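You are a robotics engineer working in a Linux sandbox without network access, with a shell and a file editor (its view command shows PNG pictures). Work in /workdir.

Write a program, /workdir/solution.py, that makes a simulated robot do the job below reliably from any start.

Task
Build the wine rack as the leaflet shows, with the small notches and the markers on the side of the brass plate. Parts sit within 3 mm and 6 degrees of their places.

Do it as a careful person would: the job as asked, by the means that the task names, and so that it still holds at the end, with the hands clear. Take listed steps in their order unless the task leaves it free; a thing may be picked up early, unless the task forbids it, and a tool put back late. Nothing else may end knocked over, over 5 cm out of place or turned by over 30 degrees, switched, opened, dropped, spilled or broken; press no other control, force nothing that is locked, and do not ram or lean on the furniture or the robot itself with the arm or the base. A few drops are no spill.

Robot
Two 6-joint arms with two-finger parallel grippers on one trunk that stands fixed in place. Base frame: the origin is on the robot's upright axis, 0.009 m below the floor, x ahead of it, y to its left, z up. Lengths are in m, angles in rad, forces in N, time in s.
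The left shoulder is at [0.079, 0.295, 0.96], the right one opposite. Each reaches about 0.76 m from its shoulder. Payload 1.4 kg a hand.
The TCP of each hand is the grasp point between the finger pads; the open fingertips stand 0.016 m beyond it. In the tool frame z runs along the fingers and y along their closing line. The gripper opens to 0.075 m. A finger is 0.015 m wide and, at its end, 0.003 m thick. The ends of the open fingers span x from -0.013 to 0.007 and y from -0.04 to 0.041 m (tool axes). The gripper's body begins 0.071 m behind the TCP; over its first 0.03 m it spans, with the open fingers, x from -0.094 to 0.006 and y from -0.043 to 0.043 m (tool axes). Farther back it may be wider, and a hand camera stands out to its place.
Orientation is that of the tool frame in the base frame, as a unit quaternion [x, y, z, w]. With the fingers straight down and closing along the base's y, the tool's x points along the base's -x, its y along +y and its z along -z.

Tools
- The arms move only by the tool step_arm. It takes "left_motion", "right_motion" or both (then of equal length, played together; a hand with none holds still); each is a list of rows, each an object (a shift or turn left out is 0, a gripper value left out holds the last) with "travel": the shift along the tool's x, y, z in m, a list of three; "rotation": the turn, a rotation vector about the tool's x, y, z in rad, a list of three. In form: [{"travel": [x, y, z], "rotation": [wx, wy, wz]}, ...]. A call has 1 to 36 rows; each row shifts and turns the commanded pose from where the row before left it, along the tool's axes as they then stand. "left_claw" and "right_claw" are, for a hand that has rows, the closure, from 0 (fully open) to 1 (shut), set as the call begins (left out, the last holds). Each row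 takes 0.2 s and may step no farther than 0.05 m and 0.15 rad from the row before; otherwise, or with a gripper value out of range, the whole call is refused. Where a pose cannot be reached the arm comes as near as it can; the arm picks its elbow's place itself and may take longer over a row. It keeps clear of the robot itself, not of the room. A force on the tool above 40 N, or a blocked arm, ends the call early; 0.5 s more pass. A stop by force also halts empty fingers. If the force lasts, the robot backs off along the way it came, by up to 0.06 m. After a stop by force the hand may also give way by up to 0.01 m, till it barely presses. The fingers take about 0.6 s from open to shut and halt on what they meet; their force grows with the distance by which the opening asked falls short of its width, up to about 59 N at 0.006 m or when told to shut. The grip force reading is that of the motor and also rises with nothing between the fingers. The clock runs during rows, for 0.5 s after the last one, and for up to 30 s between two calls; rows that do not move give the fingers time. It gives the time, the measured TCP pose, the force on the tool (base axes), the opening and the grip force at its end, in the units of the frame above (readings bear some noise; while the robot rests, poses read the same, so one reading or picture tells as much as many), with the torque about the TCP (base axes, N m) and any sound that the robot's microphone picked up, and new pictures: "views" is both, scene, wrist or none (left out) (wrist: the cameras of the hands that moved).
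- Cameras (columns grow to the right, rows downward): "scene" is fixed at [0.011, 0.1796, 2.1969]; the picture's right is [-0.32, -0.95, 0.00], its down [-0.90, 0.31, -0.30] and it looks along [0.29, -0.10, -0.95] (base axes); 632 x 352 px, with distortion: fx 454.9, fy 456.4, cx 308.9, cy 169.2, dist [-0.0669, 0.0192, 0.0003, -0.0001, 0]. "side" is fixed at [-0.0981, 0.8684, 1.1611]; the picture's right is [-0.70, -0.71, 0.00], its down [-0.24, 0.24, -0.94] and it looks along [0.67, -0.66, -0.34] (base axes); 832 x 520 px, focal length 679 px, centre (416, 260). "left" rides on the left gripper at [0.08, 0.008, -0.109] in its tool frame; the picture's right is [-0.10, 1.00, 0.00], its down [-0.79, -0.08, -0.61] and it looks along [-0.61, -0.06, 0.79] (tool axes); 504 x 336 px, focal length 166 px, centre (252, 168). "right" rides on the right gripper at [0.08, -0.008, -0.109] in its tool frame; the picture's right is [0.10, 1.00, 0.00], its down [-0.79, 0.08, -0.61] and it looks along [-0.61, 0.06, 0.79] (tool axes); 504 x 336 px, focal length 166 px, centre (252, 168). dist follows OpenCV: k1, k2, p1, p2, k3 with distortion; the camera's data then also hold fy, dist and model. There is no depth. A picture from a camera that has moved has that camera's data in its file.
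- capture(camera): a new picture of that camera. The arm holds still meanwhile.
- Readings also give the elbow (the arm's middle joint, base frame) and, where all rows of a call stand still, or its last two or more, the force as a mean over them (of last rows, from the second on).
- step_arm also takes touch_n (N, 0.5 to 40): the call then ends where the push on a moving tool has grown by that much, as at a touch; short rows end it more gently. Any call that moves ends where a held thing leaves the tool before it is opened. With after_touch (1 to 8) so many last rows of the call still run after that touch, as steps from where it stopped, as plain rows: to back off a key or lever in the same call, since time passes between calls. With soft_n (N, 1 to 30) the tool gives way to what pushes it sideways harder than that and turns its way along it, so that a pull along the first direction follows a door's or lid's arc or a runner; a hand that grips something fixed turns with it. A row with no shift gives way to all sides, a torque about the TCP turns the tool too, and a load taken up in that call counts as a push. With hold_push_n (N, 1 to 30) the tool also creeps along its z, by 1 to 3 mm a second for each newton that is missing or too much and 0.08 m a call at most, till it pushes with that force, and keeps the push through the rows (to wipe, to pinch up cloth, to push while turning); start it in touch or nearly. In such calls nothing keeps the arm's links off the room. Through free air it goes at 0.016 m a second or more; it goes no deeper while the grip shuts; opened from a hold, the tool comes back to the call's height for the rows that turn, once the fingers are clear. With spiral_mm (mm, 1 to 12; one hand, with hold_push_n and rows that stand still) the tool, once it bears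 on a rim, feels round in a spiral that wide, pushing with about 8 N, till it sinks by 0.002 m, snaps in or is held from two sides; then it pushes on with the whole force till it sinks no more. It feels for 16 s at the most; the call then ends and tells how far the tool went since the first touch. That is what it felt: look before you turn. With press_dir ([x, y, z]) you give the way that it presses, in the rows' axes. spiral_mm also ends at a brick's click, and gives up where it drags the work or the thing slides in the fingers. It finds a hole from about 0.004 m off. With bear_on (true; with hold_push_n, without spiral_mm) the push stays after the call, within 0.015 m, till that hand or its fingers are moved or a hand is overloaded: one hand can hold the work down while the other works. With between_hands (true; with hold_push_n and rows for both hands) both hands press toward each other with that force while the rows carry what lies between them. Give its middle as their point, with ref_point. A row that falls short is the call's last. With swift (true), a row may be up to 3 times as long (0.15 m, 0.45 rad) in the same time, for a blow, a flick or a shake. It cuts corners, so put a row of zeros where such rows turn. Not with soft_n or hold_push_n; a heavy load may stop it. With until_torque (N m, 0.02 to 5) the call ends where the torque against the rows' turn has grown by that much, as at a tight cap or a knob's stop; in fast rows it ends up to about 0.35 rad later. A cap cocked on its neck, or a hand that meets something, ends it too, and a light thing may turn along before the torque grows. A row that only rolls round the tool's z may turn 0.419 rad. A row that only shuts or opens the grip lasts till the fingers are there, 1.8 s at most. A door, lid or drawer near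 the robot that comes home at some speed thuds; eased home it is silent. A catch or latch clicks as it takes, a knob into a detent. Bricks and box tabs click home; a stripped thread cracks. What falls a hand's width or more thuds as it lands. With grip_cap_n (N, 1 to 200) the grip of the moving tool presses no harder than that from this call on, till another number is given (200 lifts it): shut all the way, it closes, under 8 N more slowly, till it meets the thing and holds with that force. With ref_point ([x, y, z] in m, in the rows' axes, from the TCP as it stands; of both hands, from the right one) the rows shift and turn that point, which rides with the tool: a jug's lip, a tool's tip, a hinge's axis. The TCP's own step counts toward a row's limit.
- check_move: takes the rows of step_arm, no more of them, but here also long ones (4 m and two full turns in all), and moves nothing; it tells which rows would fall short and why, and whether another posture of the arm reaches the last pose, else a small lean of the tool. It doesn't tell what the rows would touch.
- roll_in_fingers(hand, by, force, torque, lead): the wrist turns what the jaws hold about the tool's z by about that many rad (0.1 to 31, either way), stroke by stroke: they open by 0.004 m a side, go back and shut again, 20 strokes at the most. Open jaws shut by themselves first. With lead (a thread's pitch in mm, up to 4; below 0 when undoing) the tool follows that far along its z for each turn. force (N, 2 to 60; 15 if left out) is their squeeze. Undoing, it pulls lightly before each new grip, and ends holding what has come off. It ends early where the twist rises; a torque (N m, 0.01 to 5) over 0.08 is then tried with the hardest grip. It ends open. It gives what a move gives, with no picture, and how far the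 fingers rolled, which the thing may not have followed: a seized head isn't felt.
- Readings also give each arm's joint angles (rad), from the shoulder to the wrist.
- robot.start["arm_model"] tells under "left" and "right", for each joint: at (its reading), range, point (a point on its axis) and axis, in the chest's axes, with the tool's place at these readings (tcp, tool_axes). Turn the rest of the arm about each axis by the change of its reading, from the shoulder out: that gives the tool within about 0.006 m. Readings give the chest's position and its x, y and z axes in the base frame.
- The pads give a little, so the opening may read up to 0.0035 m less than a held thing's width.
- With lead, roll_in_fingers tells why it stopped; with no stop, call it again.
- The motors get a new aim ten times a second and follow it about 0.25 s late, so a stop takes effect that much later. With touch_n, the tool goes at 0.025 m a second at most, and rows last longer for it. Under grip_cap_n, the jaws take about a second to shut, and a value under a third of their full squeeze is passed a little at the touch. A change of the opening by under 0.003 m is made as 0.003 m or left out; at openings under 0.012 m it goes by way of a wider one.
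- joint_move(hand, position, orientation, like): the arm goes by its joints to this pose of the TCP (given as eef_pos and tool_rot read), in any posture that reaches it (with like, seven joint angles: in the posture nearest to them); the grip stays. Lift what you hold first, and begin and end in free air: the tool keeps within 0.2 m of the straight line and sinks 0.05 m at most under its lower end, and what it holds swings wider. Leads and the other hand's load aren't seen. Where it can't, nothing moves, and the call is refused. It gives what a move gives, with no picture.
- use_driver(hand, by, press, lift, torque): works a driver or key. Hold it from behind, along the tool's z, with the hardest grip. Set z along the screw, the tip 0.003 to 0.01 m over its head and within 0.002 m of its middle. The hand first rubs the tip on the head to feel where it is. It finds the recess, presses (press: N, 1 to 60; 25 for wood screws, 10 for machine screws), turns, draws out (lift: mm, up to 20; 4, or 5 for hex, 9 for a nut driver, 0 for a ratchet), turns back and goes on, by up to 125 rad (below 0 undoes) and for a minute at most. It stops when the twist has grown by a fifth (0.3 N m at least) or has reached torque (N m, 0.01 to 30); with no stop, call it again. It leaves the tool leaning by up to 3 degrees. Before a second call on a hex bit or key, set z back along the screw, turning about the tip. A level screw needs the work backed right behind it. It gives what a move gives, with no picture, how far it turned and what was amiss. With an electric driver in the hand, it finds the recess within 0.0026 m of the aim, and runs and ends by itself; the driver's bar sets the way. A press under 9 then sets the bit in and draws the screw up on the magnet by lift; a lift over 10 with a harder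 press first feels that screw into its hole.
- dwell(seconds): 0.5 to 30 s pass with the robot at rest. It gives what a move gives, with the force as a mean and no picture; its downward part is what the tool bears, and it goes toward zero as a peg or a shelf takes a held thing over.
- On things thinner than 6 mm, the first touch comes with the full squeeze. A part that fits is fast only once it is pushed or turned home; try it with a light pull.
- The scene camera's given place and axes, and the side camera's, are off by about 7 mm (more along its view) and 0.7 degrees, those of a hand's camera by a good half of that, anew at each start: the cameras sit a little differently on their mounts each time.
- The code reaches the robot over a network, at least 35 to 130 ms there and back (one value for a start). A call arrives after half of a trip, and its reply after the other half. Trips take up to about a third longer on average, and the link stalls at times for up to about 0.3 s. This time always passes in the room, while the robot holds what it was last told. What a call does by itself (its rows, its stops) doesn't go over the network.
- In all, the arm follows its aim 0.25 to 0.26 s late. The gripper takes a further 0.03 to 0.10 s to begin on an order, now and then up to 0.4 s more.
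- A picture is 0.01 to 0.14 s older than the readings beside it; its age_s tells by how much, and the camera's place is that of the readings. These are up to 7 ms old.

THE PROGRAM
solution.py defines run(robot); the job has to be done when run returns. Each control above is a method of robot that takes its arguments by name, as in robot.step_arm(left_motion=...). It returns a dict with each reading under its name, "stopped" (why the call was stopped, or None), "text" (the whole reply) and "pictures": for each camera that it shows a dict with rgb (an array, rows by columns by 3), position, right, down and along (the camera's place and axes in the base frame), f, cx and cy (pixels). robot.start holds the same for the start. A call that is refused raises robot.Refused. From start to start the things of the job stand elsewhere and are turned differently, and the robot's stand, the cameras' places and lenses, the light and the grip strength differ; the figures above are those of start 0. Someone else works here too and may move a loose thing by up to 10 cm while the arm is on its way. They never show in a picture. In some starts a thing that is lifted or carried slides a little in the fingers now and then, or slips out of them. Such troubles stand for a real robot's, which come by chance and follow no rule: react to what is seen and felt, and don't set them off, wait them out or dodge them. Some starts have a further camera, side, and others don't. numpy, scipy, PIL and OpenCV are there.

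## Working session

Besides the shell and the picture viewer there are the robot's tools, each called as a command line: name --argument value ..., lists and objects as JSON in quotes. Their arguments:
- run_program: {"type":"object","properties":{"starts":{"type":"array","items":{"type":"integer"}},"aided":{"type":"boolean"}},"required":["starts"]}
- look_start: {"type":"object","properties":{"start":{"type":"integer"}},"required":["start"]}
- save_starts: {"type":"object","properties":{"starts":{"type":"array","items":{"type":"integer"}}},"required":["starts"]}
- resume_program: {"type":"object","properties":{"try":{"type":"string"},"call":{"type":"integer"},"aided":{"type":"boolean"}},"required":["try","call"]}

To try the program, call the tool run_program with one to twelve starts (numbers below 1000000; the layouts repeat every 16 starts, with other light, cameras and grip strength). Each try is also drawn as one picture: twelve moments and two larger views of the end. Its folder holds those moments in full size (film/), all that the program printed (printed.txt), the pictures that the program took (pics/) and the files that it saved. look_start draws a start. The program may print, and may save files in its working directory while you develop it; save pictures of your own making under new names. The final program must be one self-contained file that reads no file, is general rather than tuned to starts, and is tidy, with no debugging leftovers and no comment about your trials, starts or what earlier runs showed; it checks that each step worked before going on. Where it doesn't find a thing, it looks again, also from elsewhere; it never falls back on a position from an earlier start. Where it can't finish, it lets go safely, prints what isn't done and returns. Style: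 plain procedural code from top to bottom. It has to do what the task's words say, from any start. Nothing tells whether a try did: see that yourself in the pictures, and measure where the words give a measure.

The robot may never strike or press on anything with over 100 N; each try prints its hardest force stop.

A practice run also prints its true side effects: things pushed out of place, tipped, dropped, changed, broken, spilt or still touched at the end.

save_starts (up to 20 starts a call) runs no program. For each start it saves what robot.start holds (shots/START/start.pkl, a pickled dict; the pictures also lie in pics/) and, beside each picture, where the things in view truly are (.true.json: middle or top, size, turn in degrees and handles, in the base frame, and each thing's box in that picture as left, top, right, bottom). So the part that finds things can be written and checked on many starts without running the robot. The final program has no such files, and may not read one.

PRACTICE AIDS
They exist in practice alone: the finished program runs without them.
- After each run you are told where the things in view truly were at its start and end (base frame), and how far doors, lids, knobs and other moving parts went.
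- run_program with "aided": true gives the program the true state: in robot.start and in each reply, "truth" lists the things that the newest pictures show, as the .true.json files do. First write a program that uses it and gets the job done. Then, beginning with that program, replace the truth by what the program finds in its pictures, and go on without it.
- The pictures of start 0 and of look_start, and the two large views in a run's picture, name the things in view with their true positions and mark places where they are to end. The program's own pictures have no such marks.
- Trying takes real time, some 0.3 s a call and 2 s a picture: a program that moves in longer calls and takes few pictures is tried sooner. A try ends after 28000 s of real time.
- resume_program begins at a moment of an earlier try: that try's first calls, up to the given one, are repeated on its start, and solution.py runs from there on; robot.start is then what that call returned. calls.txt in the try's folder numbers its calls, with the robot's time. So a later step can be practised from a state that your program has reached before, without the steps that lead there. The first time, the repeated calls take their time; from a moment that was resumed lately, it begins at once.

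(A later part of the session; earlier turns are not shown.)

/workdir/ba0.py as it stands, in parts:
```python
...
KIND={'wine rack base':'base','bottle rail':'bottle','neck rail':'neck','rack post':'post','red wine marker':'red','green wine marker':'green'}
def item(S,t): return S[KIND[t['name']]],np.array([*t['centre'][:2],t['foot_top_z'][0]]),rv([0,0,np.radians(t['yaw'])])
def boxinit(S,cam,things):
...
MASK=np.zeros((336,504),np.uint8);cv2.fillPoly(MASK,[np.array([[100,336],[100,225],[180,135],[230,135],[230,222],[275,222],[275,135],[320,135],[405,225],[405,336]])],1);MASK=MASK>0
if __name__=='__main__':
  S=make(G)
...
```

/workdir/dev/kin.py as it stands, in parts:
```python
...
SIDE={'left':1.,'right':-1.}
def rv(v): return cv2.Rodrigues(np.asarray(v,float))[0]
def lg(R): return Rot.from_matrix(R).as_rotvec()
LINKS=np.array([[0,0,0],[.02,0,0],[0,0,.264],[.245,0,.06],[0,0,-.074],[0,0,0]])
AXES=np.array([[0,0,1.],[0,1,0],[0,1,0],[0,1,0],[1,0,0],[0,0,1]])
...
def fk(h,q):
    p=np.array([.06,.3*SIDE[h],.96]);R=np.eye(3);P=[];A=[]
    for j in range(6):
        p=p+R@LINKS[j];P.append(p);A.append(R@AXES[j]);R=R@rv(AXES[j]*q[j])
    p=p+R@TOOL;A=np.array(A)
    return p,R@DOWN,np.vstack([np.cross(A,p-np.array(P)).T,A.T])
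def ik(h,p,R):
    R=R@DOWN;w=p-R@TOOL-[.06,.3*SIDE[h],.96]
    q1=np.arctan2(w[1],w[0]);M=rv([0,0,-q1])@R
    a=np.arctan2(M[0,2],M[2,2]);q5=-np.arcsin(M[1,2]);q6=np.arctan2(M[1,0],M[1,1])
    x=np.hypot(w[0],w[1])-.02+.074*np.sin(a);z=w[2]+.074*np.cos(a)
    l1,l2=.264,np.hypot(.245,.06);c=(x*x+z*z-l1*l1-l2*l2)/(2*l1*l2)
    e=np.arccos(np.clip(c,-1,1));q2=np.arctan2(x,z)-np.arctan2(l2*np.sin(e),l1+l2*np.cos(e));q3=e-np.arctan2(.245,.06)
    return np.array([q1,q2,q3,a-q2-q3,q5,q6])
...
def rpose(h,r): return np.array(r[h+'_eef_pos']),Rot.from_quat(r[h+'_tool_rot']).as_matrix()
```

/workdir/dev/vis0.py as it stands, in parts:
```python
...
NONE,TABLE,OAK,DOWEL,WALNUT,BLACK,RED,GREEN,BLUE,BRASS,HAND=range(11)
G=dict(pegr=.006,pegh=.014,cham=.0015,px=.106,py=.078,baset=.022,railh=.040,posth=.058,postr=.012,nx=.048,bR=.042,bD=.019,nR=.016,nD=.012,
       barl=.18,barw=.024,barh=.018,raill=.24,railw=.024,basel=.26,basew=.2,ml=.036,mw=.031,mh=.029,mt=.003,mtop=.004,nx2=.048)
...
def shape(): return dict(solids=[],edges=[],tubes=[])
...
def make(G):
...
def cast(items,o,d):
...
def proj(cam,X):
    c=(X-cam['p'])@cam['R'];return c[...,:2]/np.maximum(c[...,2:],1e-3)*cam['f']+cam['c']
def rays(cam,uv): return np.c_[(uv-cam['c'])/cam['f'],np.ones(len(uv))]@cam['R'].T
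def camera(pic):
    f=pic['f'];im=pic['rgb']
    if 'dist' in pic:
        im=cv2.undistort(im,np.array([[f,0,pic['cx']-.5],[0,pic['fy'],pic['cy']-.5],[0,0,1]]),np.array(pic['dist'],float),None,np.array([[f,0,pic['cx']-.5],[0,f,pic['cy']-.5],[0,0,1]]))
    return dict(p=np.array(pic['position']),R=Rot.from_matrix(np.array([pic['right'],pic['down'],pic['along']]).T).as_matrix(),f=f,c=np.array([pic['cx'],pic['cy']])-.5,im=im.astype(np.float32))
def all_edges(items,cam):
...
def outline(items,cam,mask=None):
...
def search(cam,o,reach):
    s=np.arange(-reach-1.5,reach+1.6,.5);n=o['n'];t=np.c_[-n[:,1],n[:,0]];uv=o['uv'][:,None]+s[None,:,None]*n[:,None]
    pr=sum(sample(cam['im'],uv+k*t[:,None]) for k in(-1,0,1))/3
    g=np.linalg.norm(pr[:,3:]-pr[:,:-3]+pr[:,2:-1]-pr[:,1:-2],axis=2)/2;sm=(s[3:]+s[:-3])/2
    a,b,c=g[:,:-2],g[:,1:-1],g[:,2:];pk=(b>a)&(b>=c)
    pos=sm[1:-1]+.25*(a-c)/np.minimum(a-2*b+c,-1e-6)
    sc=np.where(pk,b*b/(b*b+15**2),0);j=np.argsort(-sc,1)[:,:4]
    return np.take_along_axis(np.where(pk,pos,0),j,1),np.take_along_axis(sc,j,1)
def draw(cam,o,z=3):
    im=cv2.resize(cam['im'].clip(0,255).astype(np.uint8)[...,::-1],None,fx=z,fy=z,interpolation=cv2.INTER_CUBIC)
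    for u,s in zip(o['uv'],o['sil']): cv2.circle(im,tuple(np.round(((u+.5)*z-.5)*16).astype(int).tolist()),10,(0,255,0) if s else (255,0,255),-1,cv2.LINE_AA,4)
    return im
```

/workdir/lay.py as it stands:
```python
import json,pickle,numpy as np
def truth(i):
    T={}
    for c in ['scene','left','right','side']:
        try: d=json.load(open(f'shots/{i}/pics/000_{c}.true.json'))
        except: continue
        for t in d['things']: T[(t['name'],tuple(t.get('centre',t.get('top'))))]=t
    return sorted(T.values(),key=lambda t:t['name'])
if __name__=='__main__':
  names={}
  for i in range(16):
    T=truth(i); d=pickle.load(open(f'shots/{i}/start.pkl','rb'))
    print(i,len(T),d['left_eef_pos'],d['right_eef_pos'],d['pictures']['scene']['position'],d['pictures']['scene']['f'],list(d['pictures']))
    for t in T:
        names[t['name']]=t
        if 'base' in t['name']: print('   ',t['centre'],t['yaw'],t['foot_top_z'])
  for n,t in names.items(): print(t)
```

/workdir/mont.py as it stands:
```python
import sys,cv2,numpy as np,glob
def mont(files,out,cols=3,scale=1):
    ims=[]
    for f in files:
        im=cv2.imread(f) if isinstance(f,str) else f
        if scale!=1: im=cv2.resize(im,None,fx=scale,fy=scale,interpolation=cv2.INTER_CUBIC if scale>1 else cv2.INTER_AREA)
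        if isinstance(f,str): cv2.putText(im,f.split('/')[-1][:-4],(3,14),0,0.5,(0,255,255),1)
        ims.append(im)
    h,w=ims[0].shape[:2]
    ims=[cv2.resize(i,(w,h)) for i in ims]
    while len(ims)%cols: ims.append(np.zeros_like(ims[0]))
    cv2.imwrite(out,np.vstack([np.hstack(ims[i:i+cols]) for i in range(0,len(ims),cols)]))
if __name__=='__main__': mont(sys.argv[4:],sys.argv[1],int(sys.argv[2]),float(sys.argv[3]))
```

```bash
cd /workdir; cat > ba1.py <<'E'
from ba0 import *
import os
GK=['pegr','pegh','cham','px','py','baset','railh','posth','postr','nx','bR','bD','nR','nD','nx2','raill','railw','basel','basew','ml','mw','mh']
G['posth']=.05801;G['pegh']=.01401;G['cham']=.00151
def soft(pos,sc,d,sig):
    r=pos-d[:,None];w=sc*np.exp(-.5*(r/sig)**2);W=w.sum(1)
    return (w*r).sum(1)/(W+1e-9),W/(W+.15)
for run in sys.argv[1:]:
    L=pickle.load(open(f'runs/006_start{run}/log.pkl','rb'));S=make(G)
    T=truth(int(run));parts=[[KIND[t['name']],*item(S,t)[1:]] for t in T];p0=[p[1].copy() for p in parts]
    views=[]
    for l in L:
        if l[0]!='cal': continue
        tag,r,h,p,R=l;cam=camera(r['pictures'][h]);cam.update(h=h,r=r,cmd=(p,R),p0=cam['p'],R0=cam['R'])
        o=boxinit(S,cam,r['truth'])
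        cam['ok']=o is not None
        m=MASK.copy()
        if r[h+'_width']<.07: m[125:,200:300]=True
        cam['mask']=m;views.append(cam)
    print(run,len(views),sum(c['ok'] for c in views),list(views[0]['r']['truth'][0]))
    break
E
python3 ba1.py 0
```

```text
0 52 0 ['name', 'centre', 'size', 'yaw', 'tilt', 'foot_top_z']
```

```bash
cd /workdir; cat > col0.py <<'E'
from ba0 import *
S=make(G);D=[]
for s in list(range(32)):
    d=pickle.load(open(f'shots/{s}/start.pkl','rb'));its=[item(S,t) for t in truth(s)]
    for ci,h in enumerate(['left','right','scene']):
        cam=camera(d['pictures'][h]);o=boxinit(S,cam,json.load(open(f'shots/{s}/pics/000_{h}.true.json'))['things'])
        if o is None: continue
        H,W=cam['im'].shape[:2];uv=np.mgrid[0:H,0:W][::-1].reshape(2,-1).T
        T,M,I=cast(its,cam['p'],rays(cam,uv));M=M.reshape(H,W).astype(np.uint8)
        near=cv2.dilate((M>0).astype(np.uint8),np.ones((15,15)))>0;M[(M==0)&near]=TABLE
        ok=(cv2.erode(M,np.ones((3,3)))==cv2.dilate(M,np.ones((3,3))))&(M>0)
        if ci<2: ok&=~MASK
        D.append((s,ci,M[ok],cam['im'][ok]))
pickle.dump(D,open('col.pkl','wb'))
E
time python3 col0.py; python3 -c "import matplotlib; print(matplotlib.__version__)"; cat > col1.py <<'E'
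import pickle,numpy as np,cv2
D=pickle.load(open('col.pkl','rb'))
cols={1:(255,200,120),2:(0,140,255),3:(150,230,255),4:(40,40,140),5:(128,128,128),6:(0,0,255),7:(0,255,0)}
im=np.zeros((700,1400,3),np.uint8);rng=np.random.default_rng(0);pts=[]
for s,ci,M,C in D:
    L=np.log(C+8);u=L[:,0]-L[:,1];v=L[:,2]-L[:,1];l=L.mean(1)
    k=M==1
    if s<8: print(s,ci,np.median(C[k],0),np.round([np.median(u[k]),np.median(v[k])],2),np.round([np.median(u[M==5]),np.median(v[M==5])],2))
    for m in cols:
        k=np.flatnonzero(M==m)
        if len(k): pts+=[(u[i],v[i],l[i],m) for i in rng.choice(k,40)]
for i in rng.permutation(len(pts)):
    u,v,l,m=pts[i]
    cv2.circle(im,(int(250+u*300),int(200-v*450)),1,cols[m],-1);cv2.circle(im,(int(950+(u-v)*250),int(700-(l-2.8)*240)),1,cols[m],-1)
cv2.line(im,(250,0),(250,700),(80,80,80));cv2.line(im,(0,200),(700,200),(80,80,80));cv2.line(im,(950,0),(950,700),(80,80,80))
cv2.imwrite('v/a.png',im)
E
python3 col1.py
```

```text
0 0 [ 82.  95. 103.] [-0.14  0.09] [ 0.03 -0.03]
0 1 [ 83.  96. 107.] [-0.12  0.11] [0.05 0.  ]
0 2 [ 83.  95. 108.] [-0.12  0.12] [0.   0.06]
1 0 [71. 82. 89.] [-0.13  0.08] [ 0.06 -0.06]
1 1 [ 90. 103. 115.] [-0.13  0.1 ] [0. 0.]
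1 2 [85. 91. 94.] [-0.05  0.03] [ 0.08 -0.06]
2 0 [ 88. 108. 122.] [-0.19  0.11] [ 0.   -0.03]
2 1 [107. 123. 120.] [-0.12 -0.03] [ 0.06 -0.18]
2 2 [ 95. 104. 107.] [-0.08  0.02] [ 0.08 -0.12]
3 0 [ 83.  96. 104.] [-0.13  0.07] [ 0.03 -0.06]
3 1 [ 87. 100. 102.] [-0.13  0.01] [ 0.   -0.09]
3 2 [ 87. 101. 108.] [-0.13  0.06] [ 0.   -0.04]
4 0 [130. 155. 172.] [-0.17  0.1 ] [ 0.04 -0.04]
4 1 [120. 139. 149.] [-0.14  0.07] [-0.02  0.  ]
4 2 [105. 120. 130.] [-0.12  0.07] [ 0.   -0.02]
5 0 [71. 76. 81.] [-0.07  0.06] [ 0.11 -0.07]
5 1 [104. 113. 122.] [-0.08  0.07] [ 0.07 -0.04]
5 2 [ 90.  95. 100.] [-0.06  0.05] [0.   0.03]
6 0 [107. 109. 114.] [-0.05  0.06] [ 0.13 -0.07]
6 1 [88. 91. 97.] [-0.06  0.06] [ 0.13 -0.08]
6 2 [ 90.  98. 104.] [-0.08  0.07] [0. 0.]
7 0 [ 94. 107. 117.] [-0.15  0.08] [ 0.05 -0.07]
7 1 [ 97. 108. 115.] [-0.11  0.06] [ 0.04 -0.04]
7 2 [ 90. 102. 108.] [-0.12  0.05] [ 0.   -0.04]
real	0m45.123s
user	1m24.209s
sys	0m5.090s
Traceback (most recent call last):
  File "<string>", line 1, in <module>
    import matplotlib; print(matplotlib.__version__)
    ^^^^^^^^^^^^^^^^^
ModuleNotFoundError: No module named 'matplotlib'
```

View /workdir/v/a.png

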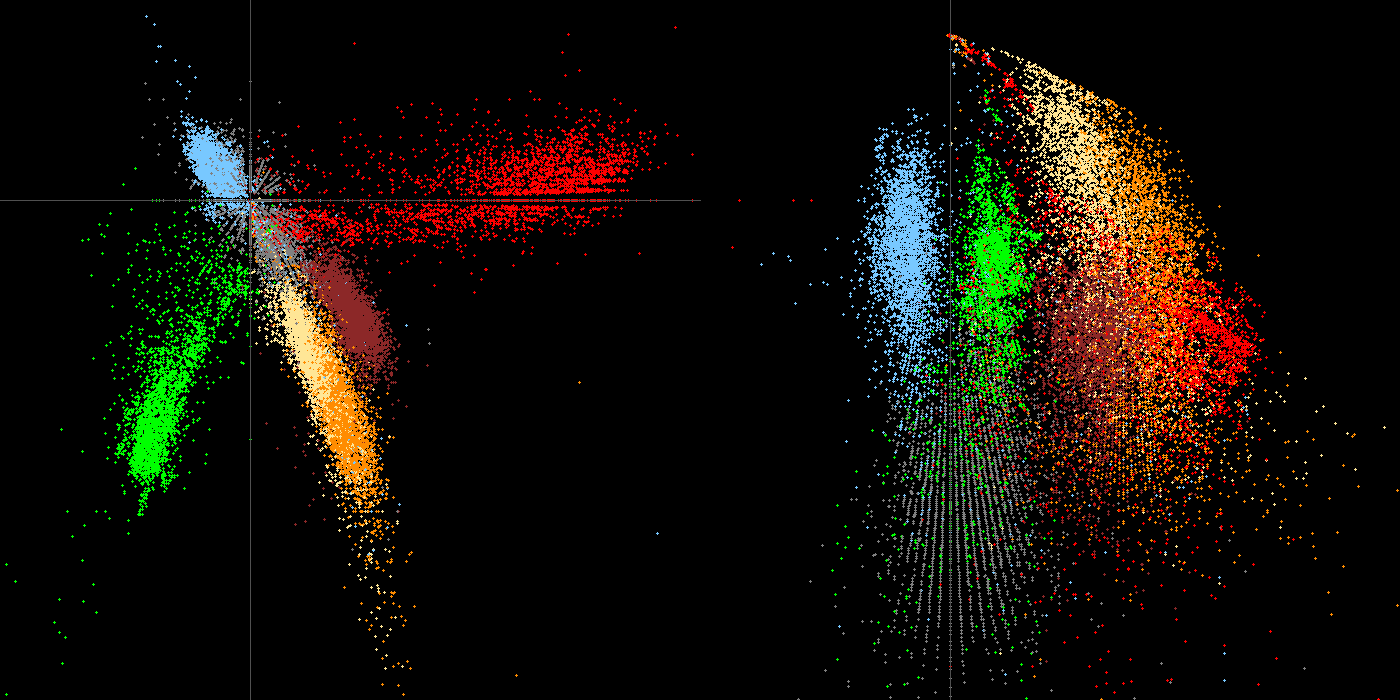

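```bash
cd /workdir; cat > col2.py <<'E'
import pickle,numpy as np,cv2
np.set_printoptions(precision=3,suppress=True,linewidth=170)
d=pickle.load(open('shots/0/start.pkl','rb'));a=d['pictures']['left']['rgb'];b=cv2.imread('shots/0/pics/000_left.png')[...,::-1];print(abs(a.astype(int)-b).max(),a[100,420],a[126,186])
D=pickle.load(open('col.pkl','rb'));F={m:[] for m in range(1,8)};W=[]
for s,ci,M,C in D:
    L=np.log(C+8);f=np.c_[L[:,0]-L[:,1],L[:,2]-L[:,1],L.mean(1)];w=np.median(f[M==1],0);f-=w;W.append(w)
    for m in F:
        k=np.flatnonzero(M==m)
        if len(k)>5:F[m].append(f[np.random.choice(k,100)])
W=np.array(W);print(W.mean(0),W.std(0),W.min(0),W.max(0),(W[:,0]-W[:,1]).max())
for m in F:
    X=np.vstack(F[m]);w=np.ones(len(X))
    for i in range(20):
        mu=w@X/w.sum();C=(X-mu).T*w@(X-mu)/len(X);w=9/(6+(((X-mu)@np.linalg.inv(C))*(X-mu)).sum(1))
    sd=np.sqrt(np.diag(C));c=C/sd/sd[:,None];print(m,mu,sd,np.array([c[0,1],c[0,2],c[1,2]]))
L=pickle.load(open('runs/006_start5/log.pkl','rb'))
for l in [l for l in L if l[0]=='cal'][:14]:
    im=np.log(l[1]['pictures'][l[2]]['rgb']+8.).reshape(-1,3);f=np.c_[im[:,0]-im[:,1],im[:,2]-im[:,1],im.mean(1)];k=f[:,0]-f[:,1]<-.05
    g=f.reshape(336,504,3)[300:330,240:300].reshape(-1,3)
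    print(k.mean().round(2),np.median(f[k],0),g.mean(0))
E
python3 col2.py
```

```text
0 [102 121 136] [ 53  82 123]
[-0.106  0.062  4.649] [0.034 0.032 0.119] [-0.199 -0.028  4.429] [-0.031  0.151  5.071] -0.040221214
1 [ 0.    -0.001  0.006] [0.03  0.027 0.211] [-0.804 -0.192  0.181]
2 [ 0.41  -0.538 -0.104] [0.055 0.096 0.386] [-0.86  -0.319  0.126]
3 [ 0.311 -0.412  0.254] [0.057 0.093 0.325] [-0.92  -0.612  0.586]
4 [ 0.44  -0.313 -0.384] [0.065 0.059 0.207] [-0.847 -0.1    0.004]
5 [ 0.136 -0.104 -1.04 ] [0.072 0.068 0.274] [-0.769  0.159 -0.194]
6 [ 0.957 -0.041 -0.286] [0.309 0.047 0.308] [ 0.742 -0.452 -0.393]
7 [-0.189 -0.529 -0.103] [0.071 0.113 0.253] [ 0.878  0.151 -0.011]
0.34 [-0.063  0.054  4.653] [ 0.138 -0.166  3.31 ]
0.28 [-0.069  0.055  4.6  ] [ 0.114 -0.114  3.739]
0.19 [-0.073  0.059  4.524] [ 0.115 -0.114  3.549]
0.28 [-0.071  0.056  4.695] [ 0.142 -0.172  3.275]
0.16 [-0.071  0.057  4.674] [ 0.144 -0.188  3.26 ]
0.17 [-0.072  0.058  4.646] [ 0.141 -0.186  3.241]
0.16 [-0.072  0.058  4.645] [ 0.145 -0.18   3.226]
0.35 [-0.081  0.063  4.667] [ 0.128 -0.126  3.646]
0.25 [-0.075  0.059  4.643] [ 0.143 -0.174  3.206]
0.21 [-0.078  0.063  4.683] [ 0.147 -0.186  3.323]
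0.23 [-0.064  0.051  4.534] [ 0.11  -0.104  3.795]
0.2 [-0.065  0.053  4.506] [ 0.109 -0.116  3.652]
0.31 [-0.058  0.047  4.672] [ 0.142 -0.156  3.392]
0.26 [-0.077  0.061  4.542] [ 0.124 -0.117  3.514]
```

```bash
cd /workdir; cat >> dev/vis0.py <<'E'
COLOURS=[(TABLE,(0,0,0),(.035,.032,.3),-.7,1),(TABLE,(.03,-.03,-.7),(.05,.05,.3),-.7,.15),(OAK,(.41,-.54,-.1),(.06,.10,.45),-.8,1),(DOWEL,(.31,-.41,.25),(.06,.10,.4),-.87,1),
 (WALNUT,(.44,-.31,-.42),(.07,.06,.3),-.8,1),(BLACK,(.14,-.11,-1.05),(.065,.06,.27),-.7,1),(RED,(1.,-.04,-.3),(.3,.05,.35),.7,1),(RED,(.4,-.11,.45),(.15,.04,.25),0,.2),
 (GREEN,(-.19,-.53,-.1),(.09,.13,.35),.85,1),(BLUE,(-.27,.3,-.25),(.09,.1,.4),-.85,.5)]
def feats(im):
    L=np.log(im+8);return np.dstack([L[...,0]-L[...,1],L[...,2]-L[...,1],L.mean(2)])
def white(cam,z=.74):
    X=np.mgrid[.33:.7:.01,-.4:.4:.01,z:z+.001].reshape(3,-1).T;uv=proj(cam,X).astype(int);H,W=cam['im'].shape[:2];uv=uv[((uv>=0)&(uv<[W,H])).all(1)]
    f=feats(cv2.blur(cam['im'],(3,3)))[uv[:,1],uv[:,0]];f=f[f[:,2]>4.1];w=f[:,0]-f[:,1]
    return np.median(f[w<np.percentile(w,8)+.1],0)
def classes(cam,w):
    f=(feats(cv2.GaussianBlur(cam['im'],(0,0),.5))-w).astype(np.float32);P=np.zeros((11,)+f.shape[:2],np.float32);P[NONE]=3
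    for m,mu,sd,c,k in COLOURS:
        a,b,l=[(f[...,i]-mu[i])/sd[i] for i in range(3)];d=1+((a*a+b*b-2*c*a*b)/(1-c*c)+l*l)/7
        P[m]+=k/np.prod(sd)/np.sqrt(1-c*c)/(d*d*d*d*d)
    P/=P.sum(0);o,d=P[OAK].copy(),P[DOWEL].copy();P[OAK]+=.7*d;P[DOWEL]+=.6*o
    cam['P']=P
def coarse(cam,items,mask,C,pivot,rng,n=1500):
    o=outline(items,cam,None);k=np.flatnonzero(o['sil']&(o['back']!=o['mat']))
    if len(k)<30: return 0
    k=rng.choice(k,400,p=np.minimum(o['L'][k],3)/np.minimum(o['L'][k],3).sum());X=o['X'][k];N=o['n'][k];m=o['mat'][k];H,W=cam['im'].shape[:2]
    mu=np.zeros(6);Ci=np.linalg.inv(C);V=rng.multivariate_normal(mu,C,n*2)
    for blur in (4,3,2.5,2,1.5,1.2,1):
        P=np.array([cv2.GaussianBlur(p,(0,0),blur) for p in cam['P']]);P[:,mask]=0;P[:,[0,-1]]=0;P[:,:,[0,-1]]=0
        R=Rot.from_rotvec(V[:,3:]).as_matrix();uv=proj(cam,(X-pivot-V[:,None,:3])@R+pivot)
        at=lambda u:P[m,np.clip(u[...,1]+.5,0,H-1).astype(int),np.clip(u[...,0]+.5,0,W-1).astype(int)]
        sc=(at(uv-N*(blur+.5))-.8*at(uv+N*(blur+.5))).mean(1);tot=sc/sc.max()-.004*((V@Ci)*V).sum(1)
        j=np.argsort(-tot)[:30];best=V[j[0]];V=V[rng.choice(j,n)]+rng.multivariate_normal(mu,np.cov(V[j].T)*.35+C*1e-4,n);V[0]=best
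    R=rv(best[3:]);cam['p']=pivot+best[:3]+R@(cam['p']-pivot);cam['R']=R@cam['R'];return sc[j[0]]
def soft(pos,sc,d,sig):
    r=pos-d[:,None];w=sc*np.exp(-.5*(r/sig)**2);W=w.sum(1)
    return (w*r).sum(1)/(W+1e-9),W/(W+.15)
def grad(cam,o):
    c=(o['X']-cam['p'])@cam['R'];n=o['n']
    return (np.c_[n,-(n*c[:,:2]).sum(1)/c[:,2]]*cam['f']/c[:,2:])@cam['R'].T
E
cat > ba1.py <<'E'
from ba0 import *
from mont import mont
GK=['pegr','pegh','cham','px','py','baset','railh','posth','postr','nx','bR','bD','nR','nD','nx2','raill','railw','basel','basew','ml','mw','mh']
G['posth']=.05801;G['pegh']=.01401;G['cham']=.00151;G['bD']=.02
run=sys.argv[1];rng=np.random.default_rng(0)
L=pickle.load(open(f'runs/006_start{run}/log.pkl','rb'));S=make(G)
T=truth(int(run));parts=[[KIND[t['name']],*item(S,t)[1:]] for t in T];p0=[p[1].copy() for p in parts]
its=lambda S:[(S[k],p,R) for k,p,R in parts]
views=[];Wh={h:white(camera(L[0][1]['pictures'][h])) for h in SIDE}
for l in L:
    if l[0]!='cal': continue
    tag,r,h,p,R=l;cam=camera(r['pictures'][h]);r=dict(r);del r['pictures'];cam.update(h=h,r=r,cmd=(p,R),p0=cam['p'],R0=cam['R'])
    m=MASK.copy()
    if r[h+'_width']<.07: m[125:,200:300]=True
    cam['mask']=m;classes(cam,Wh[h])
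    cam['sc']=coarse(cam,its(S),m,np.diag([.008]*3+[.045]*3)**2,np.array(r[h+'_eef_pos']),rng);del cam['P']
    if cam['sc']>.15: views.append(cam)
print([round(float(c['sc']),2) for c in views])
nv,npart,ng=len(views),len(parts),len(GK);N=6*nv+3*npart+ng+8
for it,sig in enumerate([2,1.3,1,.7,.6,.5,.5]):
    S=make(G);SS=[make(dict(G,**{k:G[k]+1e-7})) for k in GK] if it>1 else []
    A=np.zeros((N,N));b=np.zeros(N)
    for vi,cam in enumerate(views):
        o=outline(its(S),cam,cam['mask']);pos,sc=search(cam,o,3*sig+1);r,w=soft(pos,sc,0*o['L'],sig);g=grad(cam,o);J=np.zeros((len(r),N))
        cam['q']=(w*o['L']*o['sil']).sum()/(o['L']*o['sil']).sum();cam['rms']=np.sqrt((w*r*r).sum()/w.sum())
        w=w*np.minimum(o['L'],3)/3*np.where(o['sil'],1,.3)*np.where(o['foot'],.3,1)*(cam['q']>.5 or it<3)
        J[:,6*vi:6*vi+6]=-np.c_[g,np.cross(o['X']-cam['p'],g)]
        if it>1:
            for i,(k,p,R) in enumerate(parts):
                m=o['part']==i;J[m,6*nv+3*i:6*nv+3*i+3]=np.c_[g[m,:2],np.cross(o['X'][m]-p,g[m])[:,2]]
            for i,s2 in enumerate(SS): J[:,6*nv+3*npart+i]=((all_edges(its(s2),cam)[o['k'],:3]-o['X'])*g).sum(1)/1e-7
            j=N-8+4*(cam['h']=='right');J[:,j]=((o['uv']-cam['c'])*o['n']).sum(1);J[:,j+1:j+3]=o['n']*100;J[:,j+3]=o['sil']*100
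        c=np.flatnonzero(abs(J).sum(0));J=J[:,c];A[np.ix_(c,c)]+=J.T*w@J;b[c]+=J.T@(w*r);cam['info']=(J.T*w@J)[:6,:6]
    A+=np.eye(N)/.01**2
    for i,(k,p,R) in enumerate(parts):
        for a in(0,1): j=6*nv+3*i+a;A[j,j]+=1/.0003**2;b[j]+=(p0[i]-p)[a]/.0003**2
    x=np.linalg.solve(A,b)
    for vi,cam in enumerate(views):
        cam['p']=cam['p']+x[6*vi:6*vi+3];cam['R']=rv(x[6*vi+3:6*vi+6])@cam['R'];j=N-8+4*(cam['h']=='right');cam['f']*=1+x[j];cam['c']=cam['c']+100*x[j+1:j+3]
    for i,P in enumerate(parts): j=6*nv+3*i;P[1]=P[1]+[x[j],x[j+1],0];P[2]=rv([0,0,x[j+2]])@P[2]
    for i,k in enumerate(GK): G[k]+=x[6*nv+3*npart+i]
print({k:round(float(G[k]*1000),2) for k in GK});print(views[0]['f'],views[0]['c'],views[-1]['f'],views[-1]['c'],'silbias',x[-5]*100,x[-1]*100)
print([(round(float(c['q']),2),round(float(c['rms']),2)) for c in views][:12])
mont([draw(c,outline(its(S),c,c['mask']),2)[:450] for c in views[3::9]],f'v/ba{run}.png',2)
pickle.dump((views,parts,G),open(f'ba{run}.pkl','wb'))
E
export OMP_NUM_THREADS=1 OPENBLAS_NUM_THREADS=1; time (for s in 0 5 12 15; do echo $s; done | xargs -P2 -I{} sh -c 'python3 ba1.py {} > ba{}.txt 2>&1'); cat ba0.txt ba5.txt ba12.txt ba15.txt
```

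```text
[0.41, 0.21, 0.4, 0.52, 0.45, 0.44, 0.47, 0.48, 0.41, 0.5, 0.29, 0.38, 0.36, 0.36, 0.37, 0.38, 0.46, 0.39, 0.25, 0.32, 0.33, 0.29, 0.47, 0.41, 0.31, 0.24, 0.28, 0.33, 0.21, 0.17, 0.37, 0.62, 0.28, 0.37, 0.3, 0.31, 0.28, 0.3, 0.37, 0.24, 0.26, 0.58, 0.17, 0.22, 0.28, 0.46, 0.2, 0.28]
{'pegr': 6.06, 'pegh': 14.29, 'cham': 1.3, 'px': 107.63, 'py': 79.72, 'baset': 19.91, 'railh': 38.83, 'posth': 56.82, 'postr': 11.79, 'nx': 46.06, 'bR': 39.94, 'bD': 19.96, 'nR': 16.46, 'nD': 11.9, 'nx2': 45.97, 'raill': 239.61, 'railw': 24.05, 'basel': 258.69, 'basew': 198.3, 'ml': 35.71, 'mw': 30.39, 'mh': 27.65}
165.5485808536107 [251.5865 167.4818] 165.70232998566172 [251.6145 167.5081] silbias -0.07857081616305958 -0.10767138631483206
[(0.8, 0.25), (0.83, 0.21), (0.81, 0.26), (0.81, 0.23), (0.83, 0.25), (0.83, 0.25), (0.83, 0.24), (0.8, 0.28), (0.8, 0.25), (0.83, 0.25), (0.79, 0.3), (0.82, 0.26)]
[0.4, 0.3, 0.29, 0.5, 0.37, 0.31, 0.37, 0.4, 0.47, 0.36, 0.25, 0.3, 0.29, 0.33, 0.38, 0.35, 0.43, 0.33, 0.21, 0.2, 0.22, 0.26, 0.44, 0.28, 0.2, 0.23, 0.32, 0.3, 0.21, 0.24, 0.21, 0.2, 0.41, 0.39, 0.36, 0.44, 0.34, 0.34, 0.32, 0.34, 0.32, 0.32, 0.39, 0.58, 0.33, 0.44, 0.32, 0.57, 0.25, 0.37]
{'pegr': 5.99, 'pegh': 14.06, 'cham': 1.13, 'px': 107.83, 'py': 79.99, 'baset': 20.64, 'railh': 39.23, 'posth': 57.09, 'postr': 11.84, 'nx': 46.1, 'bR': 39.81, 'bD': 19.97, 'nR': 16.78, 'nD': 12.1, 'nx2': 46.15, 'raill': 239.81, 'railw': 23.95, 'basel': 258.2, 'basew': 198.77, 'ml': 35.33, 'mw': 30.61, 'mh': 28.1}
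165.4418436916683 [251.3589 167.4165] 165.9547425034149 [251.3973 167.6568] silbias -0.09993366541477239 -0.06222992007573623
[(0.79, 0.25), (0.78, 0.29), (0.79, 0.29), (0.77, 0.29), (0.8, 0.33), (0.78, 0.34), (0.79, 0.32), (0.79, 0.31), (0.73, 0.33), (0.79, 0.3), (0.8, 0.33), (0.77, 0.33)]
[0.3, 0.33, 0.48, 0.35, 0.27, 0.29, 0.34, 0.42, 0.39, 0.36, 0.24, 0.32, 0.34, 0.39, 0.35, 0.4, 0.45, 0.34, 0.21, 0.25, 0.29, 0.37, 0.32, 0.37, 0.23, 0.27, 0.2, 0.3, 0.32, 0.29, 0.37, 0.36, 0.38, 0.39, 0.32, 0.3, 0.38, 0.3, 0.4, 0.32, 0.34, 0.29, 0.45, 0.26, 0.5, 0.17, 0.38]
{'pegr': 6.09, 'pegh': 13.34, 'cham': 0.16, 'px': 107.92, 'py': 80.0, 'baset': 20.27, 'railh': 38.97, 'posth': 56.68, 'postr': 11.65, 'nx': 46.14, 'bR': 39.51, 'bD': 20.14, 'nR': 16.63, 'nD': 11.94, 'nx2': 46.03, 'raill': 239.64, 'railw': 24.56, 'basel': 258.51, 'basew': 198.73, 'ml': 35.66, 'mw': 30.45, 'mh': 27.49}
166.09348066832382 [251.4825 167.9456] 165.8049696635351 [251.6166 167.5799] silbias -0.13909667648597313 -0.08924011334466003
[(0.65, 0.36), (0.72, 0.39), (0.75, 0.32), (0.65, 0.36), (0.73, 0.35), (0.74, 0.34), (0.73, 0.35), (0.63, 0.4), (0.72, 0.34), (0.75, 0.38), (0.71, 0.35), (0.76, 0.36)]
[0.39, 0.29, 0.38, 0.47, 0.41, 0.39, 0.4, 0.4, 0.4, 0.47, 0.21, 0.35, 0.37, 0.39, 0.39, 0.39, 0.55, 0.42, 0.19, 0.29, 0.32, 0.35, 0.38, 0.38, 0.33, 0.33, 0.28, 0.31, 0.38, 0.3, 0.4, 0.44, 0.35, 0.5, 0.33, 0.37, 0.38, 0.36, 0.46, 0.34, 0.34, 0.35, 0.41, 0.15, 0.5, 0.35]
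{'pegr': 6.06, 'pegh': 14.19, 'cham': 1.18, 'px': 107.66, 'py': 79.85, 'baset': 20.42, 'railh': 39.19, 'posth': 57.02, 'postr': 11.87, 'nx': 46.0, 'bR': 40.02, 'bD': 19.92, 'nR': 16.75, 'nD': 12.06, 'nx2': 46.07, 'raill': 239.59, 'railw': 24.17, 'basel': 258.87, 'basew': 198.58, 'ml': 35.53, 'mw': 30.38, 'mh': 28.06}
165.62574189751072 [251.4965 167.5828] 165.6193684043503 [251.5335 167.5891] silbias -0.1240497729814127 -0.11499792265874209
[(0.77, 0.29), (0.82, 0.26), (0.79, 0.3), (0.8, 0.27), (0.79, 0.3), (0.8, 0.31), (0.79, 0.31), (0.75, 0.36), (0.78, 0.28), (0.79, 0.3), (0.8, 0.34), (0.78, 0.31)]
real	1m20.069s
user	2m33.528s
sys	0m4.252s
```

View /workdir/v/ba12.png

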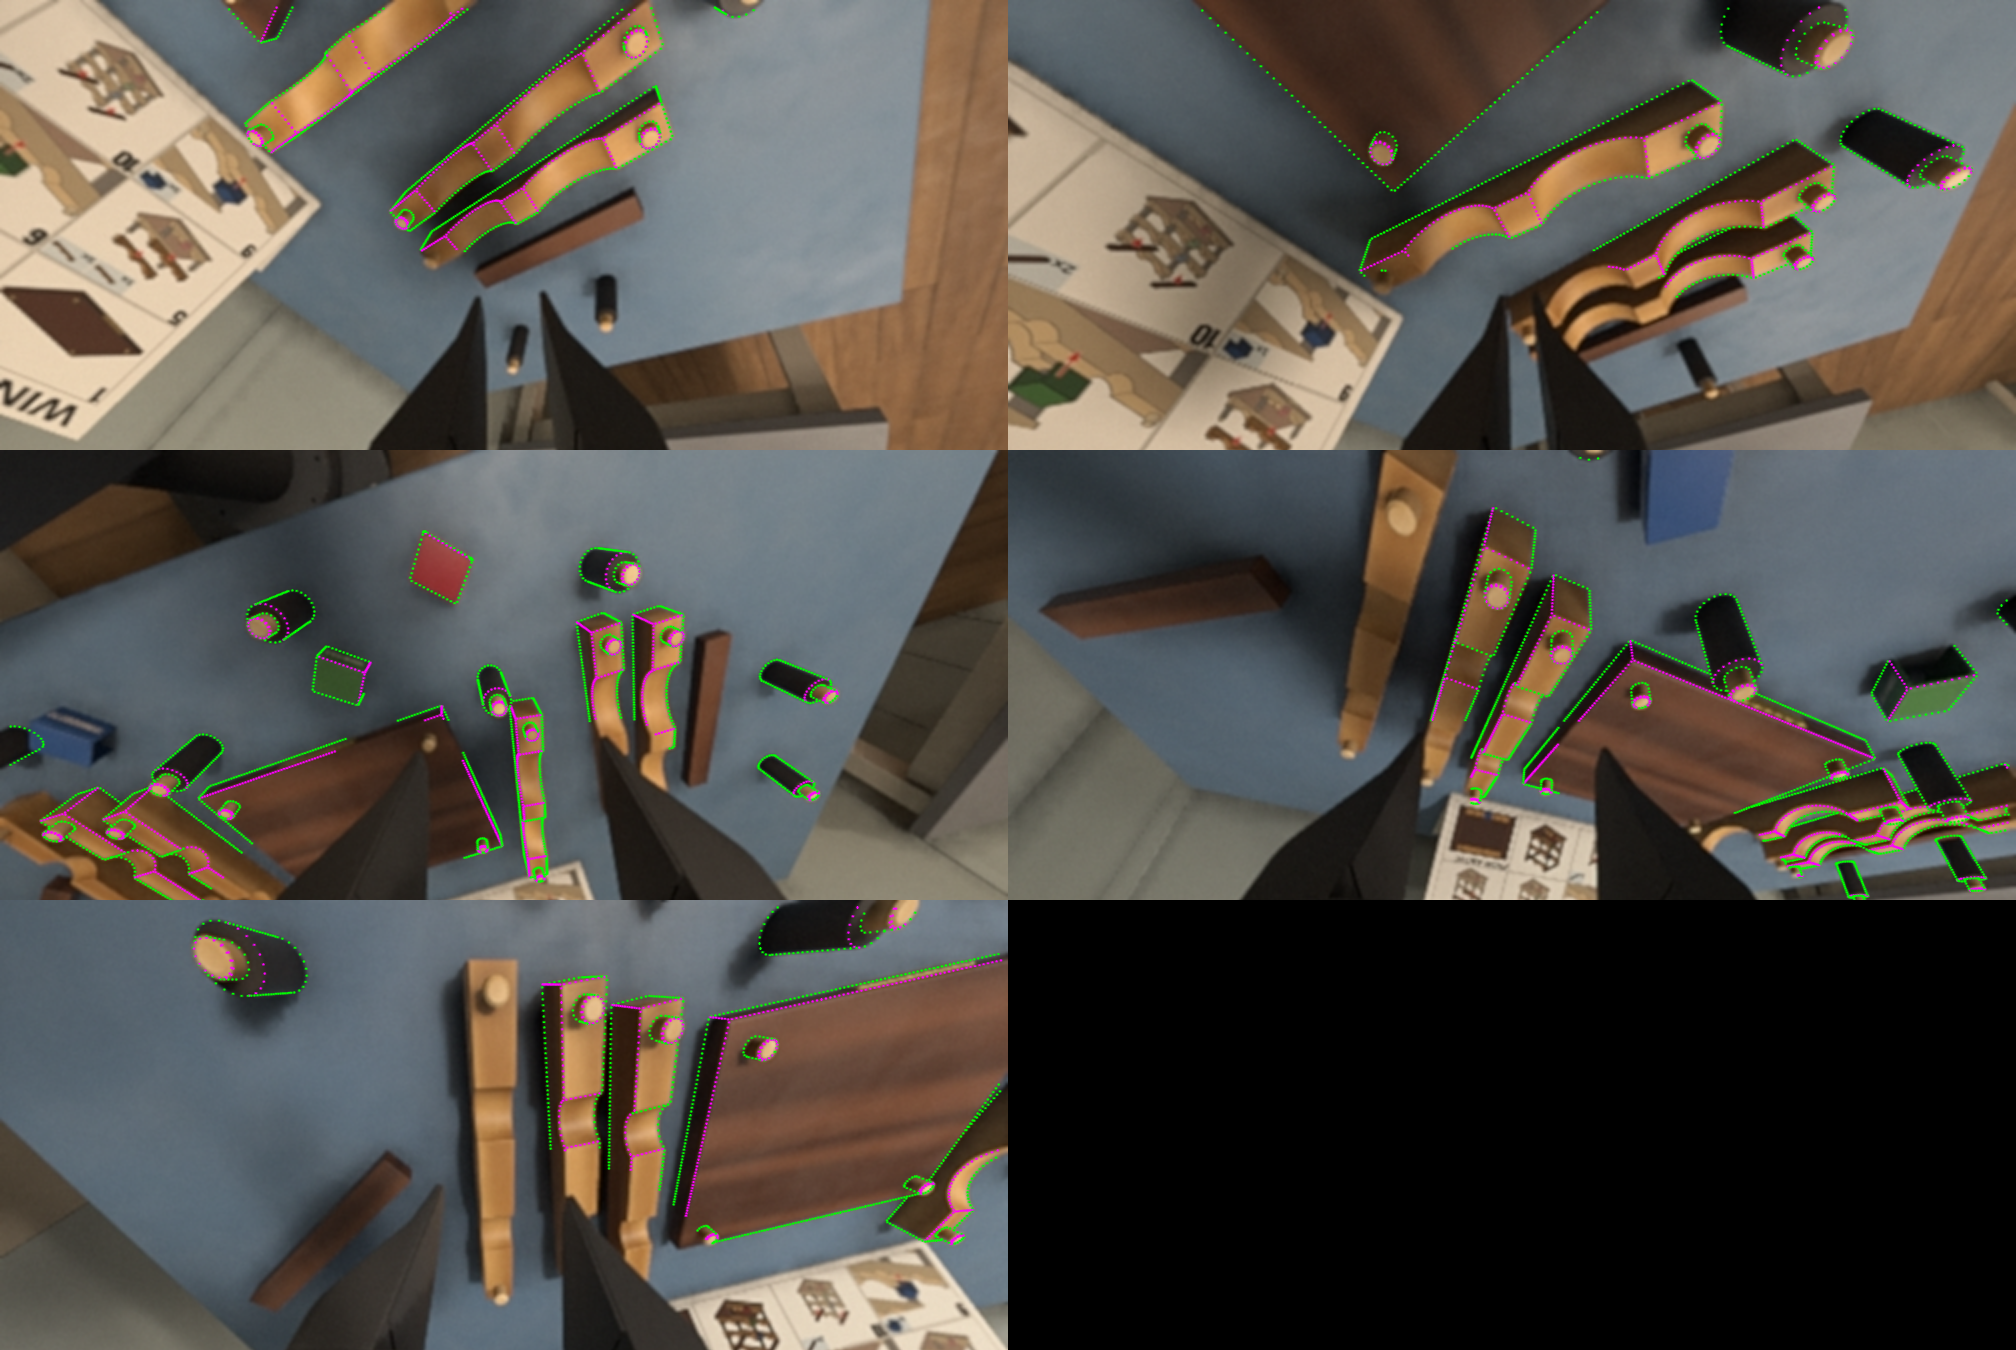

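```bash
cd /workdir; cat > km.py <<'E'
from ba0 import *
def sk(v): return np.array([[0,-v[2],v[1]],[v[2],0,-v[0]],[-v[1],v[0],0]])
def gravity(h,q):
    p=np.zeros(3);R=np.eye(3);P=[];A=[];Rs=[]
    for j in range(6):
        p=p+R@LINKS[j];P.append(p);A.append(R@AXES[j]);R=R@rv(AXES[j]*q[j]);Rs.append(R)
    ms=[(1,1.47,[0,0,.13]),(2,.98,[.12,0,.055]),(3,.47,[.05,0,-.06]),(4,.4,[0,0,-.003]),(5,.7,[-.003,0,-.08])]
    return np.array([sum(A[j]@np.cross(P[k]+Rs[k]@c-P[j],[0,0,-9.8*m]) for k,m,c in ms if k>=j) for j in range(6)])
def data(run,h):
    views,parts,G=pickle.load(open(f'ba{run}.pkl','rb'));out=[]
    qm=np.median([c['q'] for c in views])
    for c in views:
        if c['h']!=h or c['q']<qm-.07 or c['sc']<.2: continue
        pm,Rm=rpose(h,c['r']);q=ik(h,pm,Rm);p,R,J=fk(h,q);J=J.copy();J[:3]+=np.cross(J[3:].T,c['p0']-p).T
        e=np.r_[c['p']-c['p0'],lg(c['R']@c['R0'].T)];dq=ik(h,*c['cmd'])-q;g=gravity(h,q)
        B=np.eye(6);B[:3,3:]=-sk(c['p0']-[.06,.3*SIDE[h],.92])
        F=dict(off=J,mount=np.kron(np.eye(2),R),grav=(J*g)[:,1:5],scale=J*q,base=B,fric=J*np.clip(dq/[.005,.02,.015,.015,.012,.012],-1,1),sgn=(J*np.tanh(g/.05))[:,3:5],sin=J*np.sin(q),cos=J*np.cos(q))
        out.append((e,F,q,g,dq))
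    return out
if __name__=='__main__':
  W=np.array([1]*3+[.2]*3)
  for run in [0,5,12,15]:
    for h in SIDE:
        D=data(run,h);print(run,h,len(D))
        for ks in [['off','mount'],['off','mount','grav'],['off','mount','grav','scale'],['off','mount','grav','base'],['off','mount','grav','fric'],['off','mount','grav','sgn']]:
            A=np.vstack([np.hstack([d[1][k] for k in ks])*W[:,None] for d in D]);y=np.hstack([d[0]*W for d in D]);w=np.ones(len(y))
            for i in range(8):
                x=np.linalg.solve(A.T*w@A+1e-5*np.eye(A.shape[1]),A.T*w@y);r=(y-A@x).reshape(-1,6);w=np.repeat(1/(1+(r**2).sum(1)/.003**2),6)
            print('  ',ks[-1].ljust(6),(1.48*np.median(abs(r/W),0)*[1e3,1e3,1e3,57,57,57]).round(2),(x*1000).round(1) if len(ks)==3 else (x[16:]*1000).round(1))
E
python3 km.py
```

```text
0 left 26
   mount  [3.94 3.97 7.14 0.21 0.3  0.25] []
   grav   [3.83 3.24 1.84 0.27 0.58 0.26] [-11.9 -91.5 149.3 -74.   -2.7 -19.2   5.7 -11.3  -4.3  -7.   -3.1 -40.5   5.2 -17.5  27.4  44. ]
   scale  [2.01 2.74 2.29 0.3  0.7  0.64] [  27.2 -121.3   -9.9   13.   -89.9   -3.1]
   base   [0.42 0.99 0.48 0.13 0.08 0.26] [-15.7   0.9   1.8   7.5  -6.   -1.7]
   fric   [3.7  3.39 1.91 0.25 0.49 0.28] [ 2.  -2.5 -2.1  2.  -1.5 -4.5]
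   sgn    [3.7  3.2  1.91 0.24 0.57 0.24] [ 1.5 -3.4]
0 right 17
   mount  [1.03 0.52 1.31 0.64 0.39 0.16] []
   grav   [0.79 0.66 1.31 0.64 0.37 0.17] [ -6.3 -15.2  -4.6 -12.4  19.5 -18.9   1.1  -3.9  -2.6 -10.3  -1.1 -32.    0.8   2.3  13.4  25.5]
   scale  [0.81 0.54 1.14 0.62 0.27 0.19] [  2.9 -20.4 -14.6 -18.5  18.7  -3.4]
   base   [0.6  0.63 0.56 0.07 0.2  0.13] [ -0.5  -1.5   0.5  -1.5 -21.8  -3.1]
   fric   [0.86 0.58 1.15 0.54 0.36 0.09] [-1.1 -1.7 -0.6 -0.4 -1.  -3.1]
   sgn    [0.76 0.64 1.34 0.65 0.32 0.19] [0.1 7.8]
5 left 23
   mount  [4.18 5.85 7.18 0.28 0.57 0.19] []
   grav   [4.88 4.98 3.24 0.55 0.8  0.22] [   6.   113.4 -268.1  109.1    9.6  -37.3    2.6    0.9    3.8   18.8   13.7    0.3   -5.2   34.1  -29.1  -24.8]
   scale  [3.09 2.33 2.57 0.35 0.7  0.72] [-49.2 137.8  -1.5 -13.   16.7   4.9]
   base   [0.83 0.59 0.56 0.1  0.16 0.15] [24.3 -0.6 -3.4  8.5 -8.7  1.1]
   fric   [4.8  5.35 3.42 0.6  0.62 0.35] [-4.9 -0.7  0.1 -1.9 -0.6  1.9]
   sgn    [4.88 4.98 3.26 0.55 0.81 0.22] [0.4 0.6]
5 right 24
   mount  [1.82 2.4  1.16 0.54 0.28 0.24] []
   grav   [1.48 2.7  0.69 0.62 0.22 0.24] [-27.1  22.4 -47.3  17.   32.4 -23.9   0.7   4.   -0.4  -5.3  -0.8   1.7  -0.9   7.2   4.  -15.8]
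   scale  [1.68 1.1  0.64 0.61 0.25 0.24] [-13.5  -4.8  -0.5  11.1 -24.3  -0.3]
   base   [0.41 0.67 0.38 0.09 0.16 0.21] [  8.1  -4.2  -2.5  -3.9 -21.7  -7.3]
   fric   [1.4  1.43 0.59 0.63 0.17 0.19] [-6.2 -1.5 -0.8 -0.1 -1.6 -0.9]
   sgn    [1.48 2.6  0.52 0.53 0.31 0.22] [ 2.5 11.9]
12 left 20
   mount  [3.55 3.37 6.66 0.42 0.34 0.22] []
   grav   [3.34 1.65 1.96 0.35 0.5  0.18] [ 16.  -97.5 124.  -55.  -45.7  48.4  -4.8  -6.7   8.1  -3.9  -5.4 -25.3   5.6 -15.6  34.3  39. ]
   scale  [1.73 1.78 1.97 0.38 0.52 0.61] [  34.2  -79.5   -9.6  -12.3 -170.7   -7.4]
   base   [0.5  0.58 0.57 0.11 0.12 0.2 ] [-14.3   4.    0.9   6.8 -11.2   7.9]
   fric   [3.22 1.53 2.17 0.33 0.46 0.18] [-2.1 -1.3  0.4  0.5 -1.4 -2.9]
   sgn    [3.17 1.64 2.01 0.42 0.52 0.2 ] [1.1 9.3]
12 right 18
   mount  [1.62 1.89 2.29 0.5  0.33 0.15] []
   grav   [1.13 2.7  1.28 0.35 0.32 0.2 ] [  6.4 -39.4  59.1 -35.9  -5.9 -18.2  -2.5  -5.7   2.6  -3.9  -1.7 -43.4   2.2  -7.2  16.5  46. ]
   scale  [0.82 1.74 1.45 0.33 0.36 0.34] [  9.2 -26.3 -13.4 -20.4  90.3  -1.5]
   base   [0.6  0.94 0.78 0.17 0.22 0.16] [ -6.4   1.2  -0.9   3.7 -12.    0.5]
   fric   [1.2  2.74 1.12 0.36 0.22 0.14] [-1.3 -0.3 -2.5 -5.1 -2.1 -1.7]
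   sgn    [1.01 2.63 1.   0.45 0.31 0.19] [-0.6  7.4]
15 left 25
   mount  [1.49 1.53 2.92 0.47 0.29 0.19] []
   grav   [1.09 1.8  0.9  0.37 0.22 0.18] [  3.7 -42.7  71.2 -34.2 -10.8   8.2  -2.7   1.5   3.1  -4.5   5.6  -6.3   2.4  -8.6  19.4  28.8]
   scale  [0.78 1.71 0.93 0.37 0.2  0.37] [ 11.3 -71.   -8.9   3.5 -92.1  -1.3]
   base   [0.45 1.2  0.37 0.13 0.1  0.2 ] [ -4.9   0.2  -0.5   0.2 -24.7   3. ]
   fric   [1.23 1.52 1.15 0.48 0.22 0.19] [-0.1 -1.7 -1.3 -0.4 -2.8 -2.7]
   sgn    [1.08 1.82 0.79 0.38 0.25 0.18] [0.8 5.2]
15 right 19
   mount  [2.57 2.75 0.9  0.45 0.13 0.12] []
   grav   [1.66 2.69 1.12 0.44 0.2  0.15] [  8.6  33.3 -84.7  29.9 -31.2 -27.8   0.5  -2.8  -5.2  -1.5  -6.4  -1.4  -1.5  13.3  -1.7   7.4]
   scale  [1.22 1.61 1.03 0.4  0.21 0.36] [-17.2  -1.8   9.9  16.8 112.1  -4.7]
   base   [0.67 0.68 0.58 0.1  0.1  0.12] [  8.8   2.1  -4.1  -1.6 -20.1   2.5]
   fric   [1.71 2.83 1.   0.34 0.22 0.21] [-5.7 -1.9 -0.4  0.8  3.2 -2.2]
   sgn    [1.74 2.58 1.02 0.36 0.16 0.17] [ 4.8 10.2]
```

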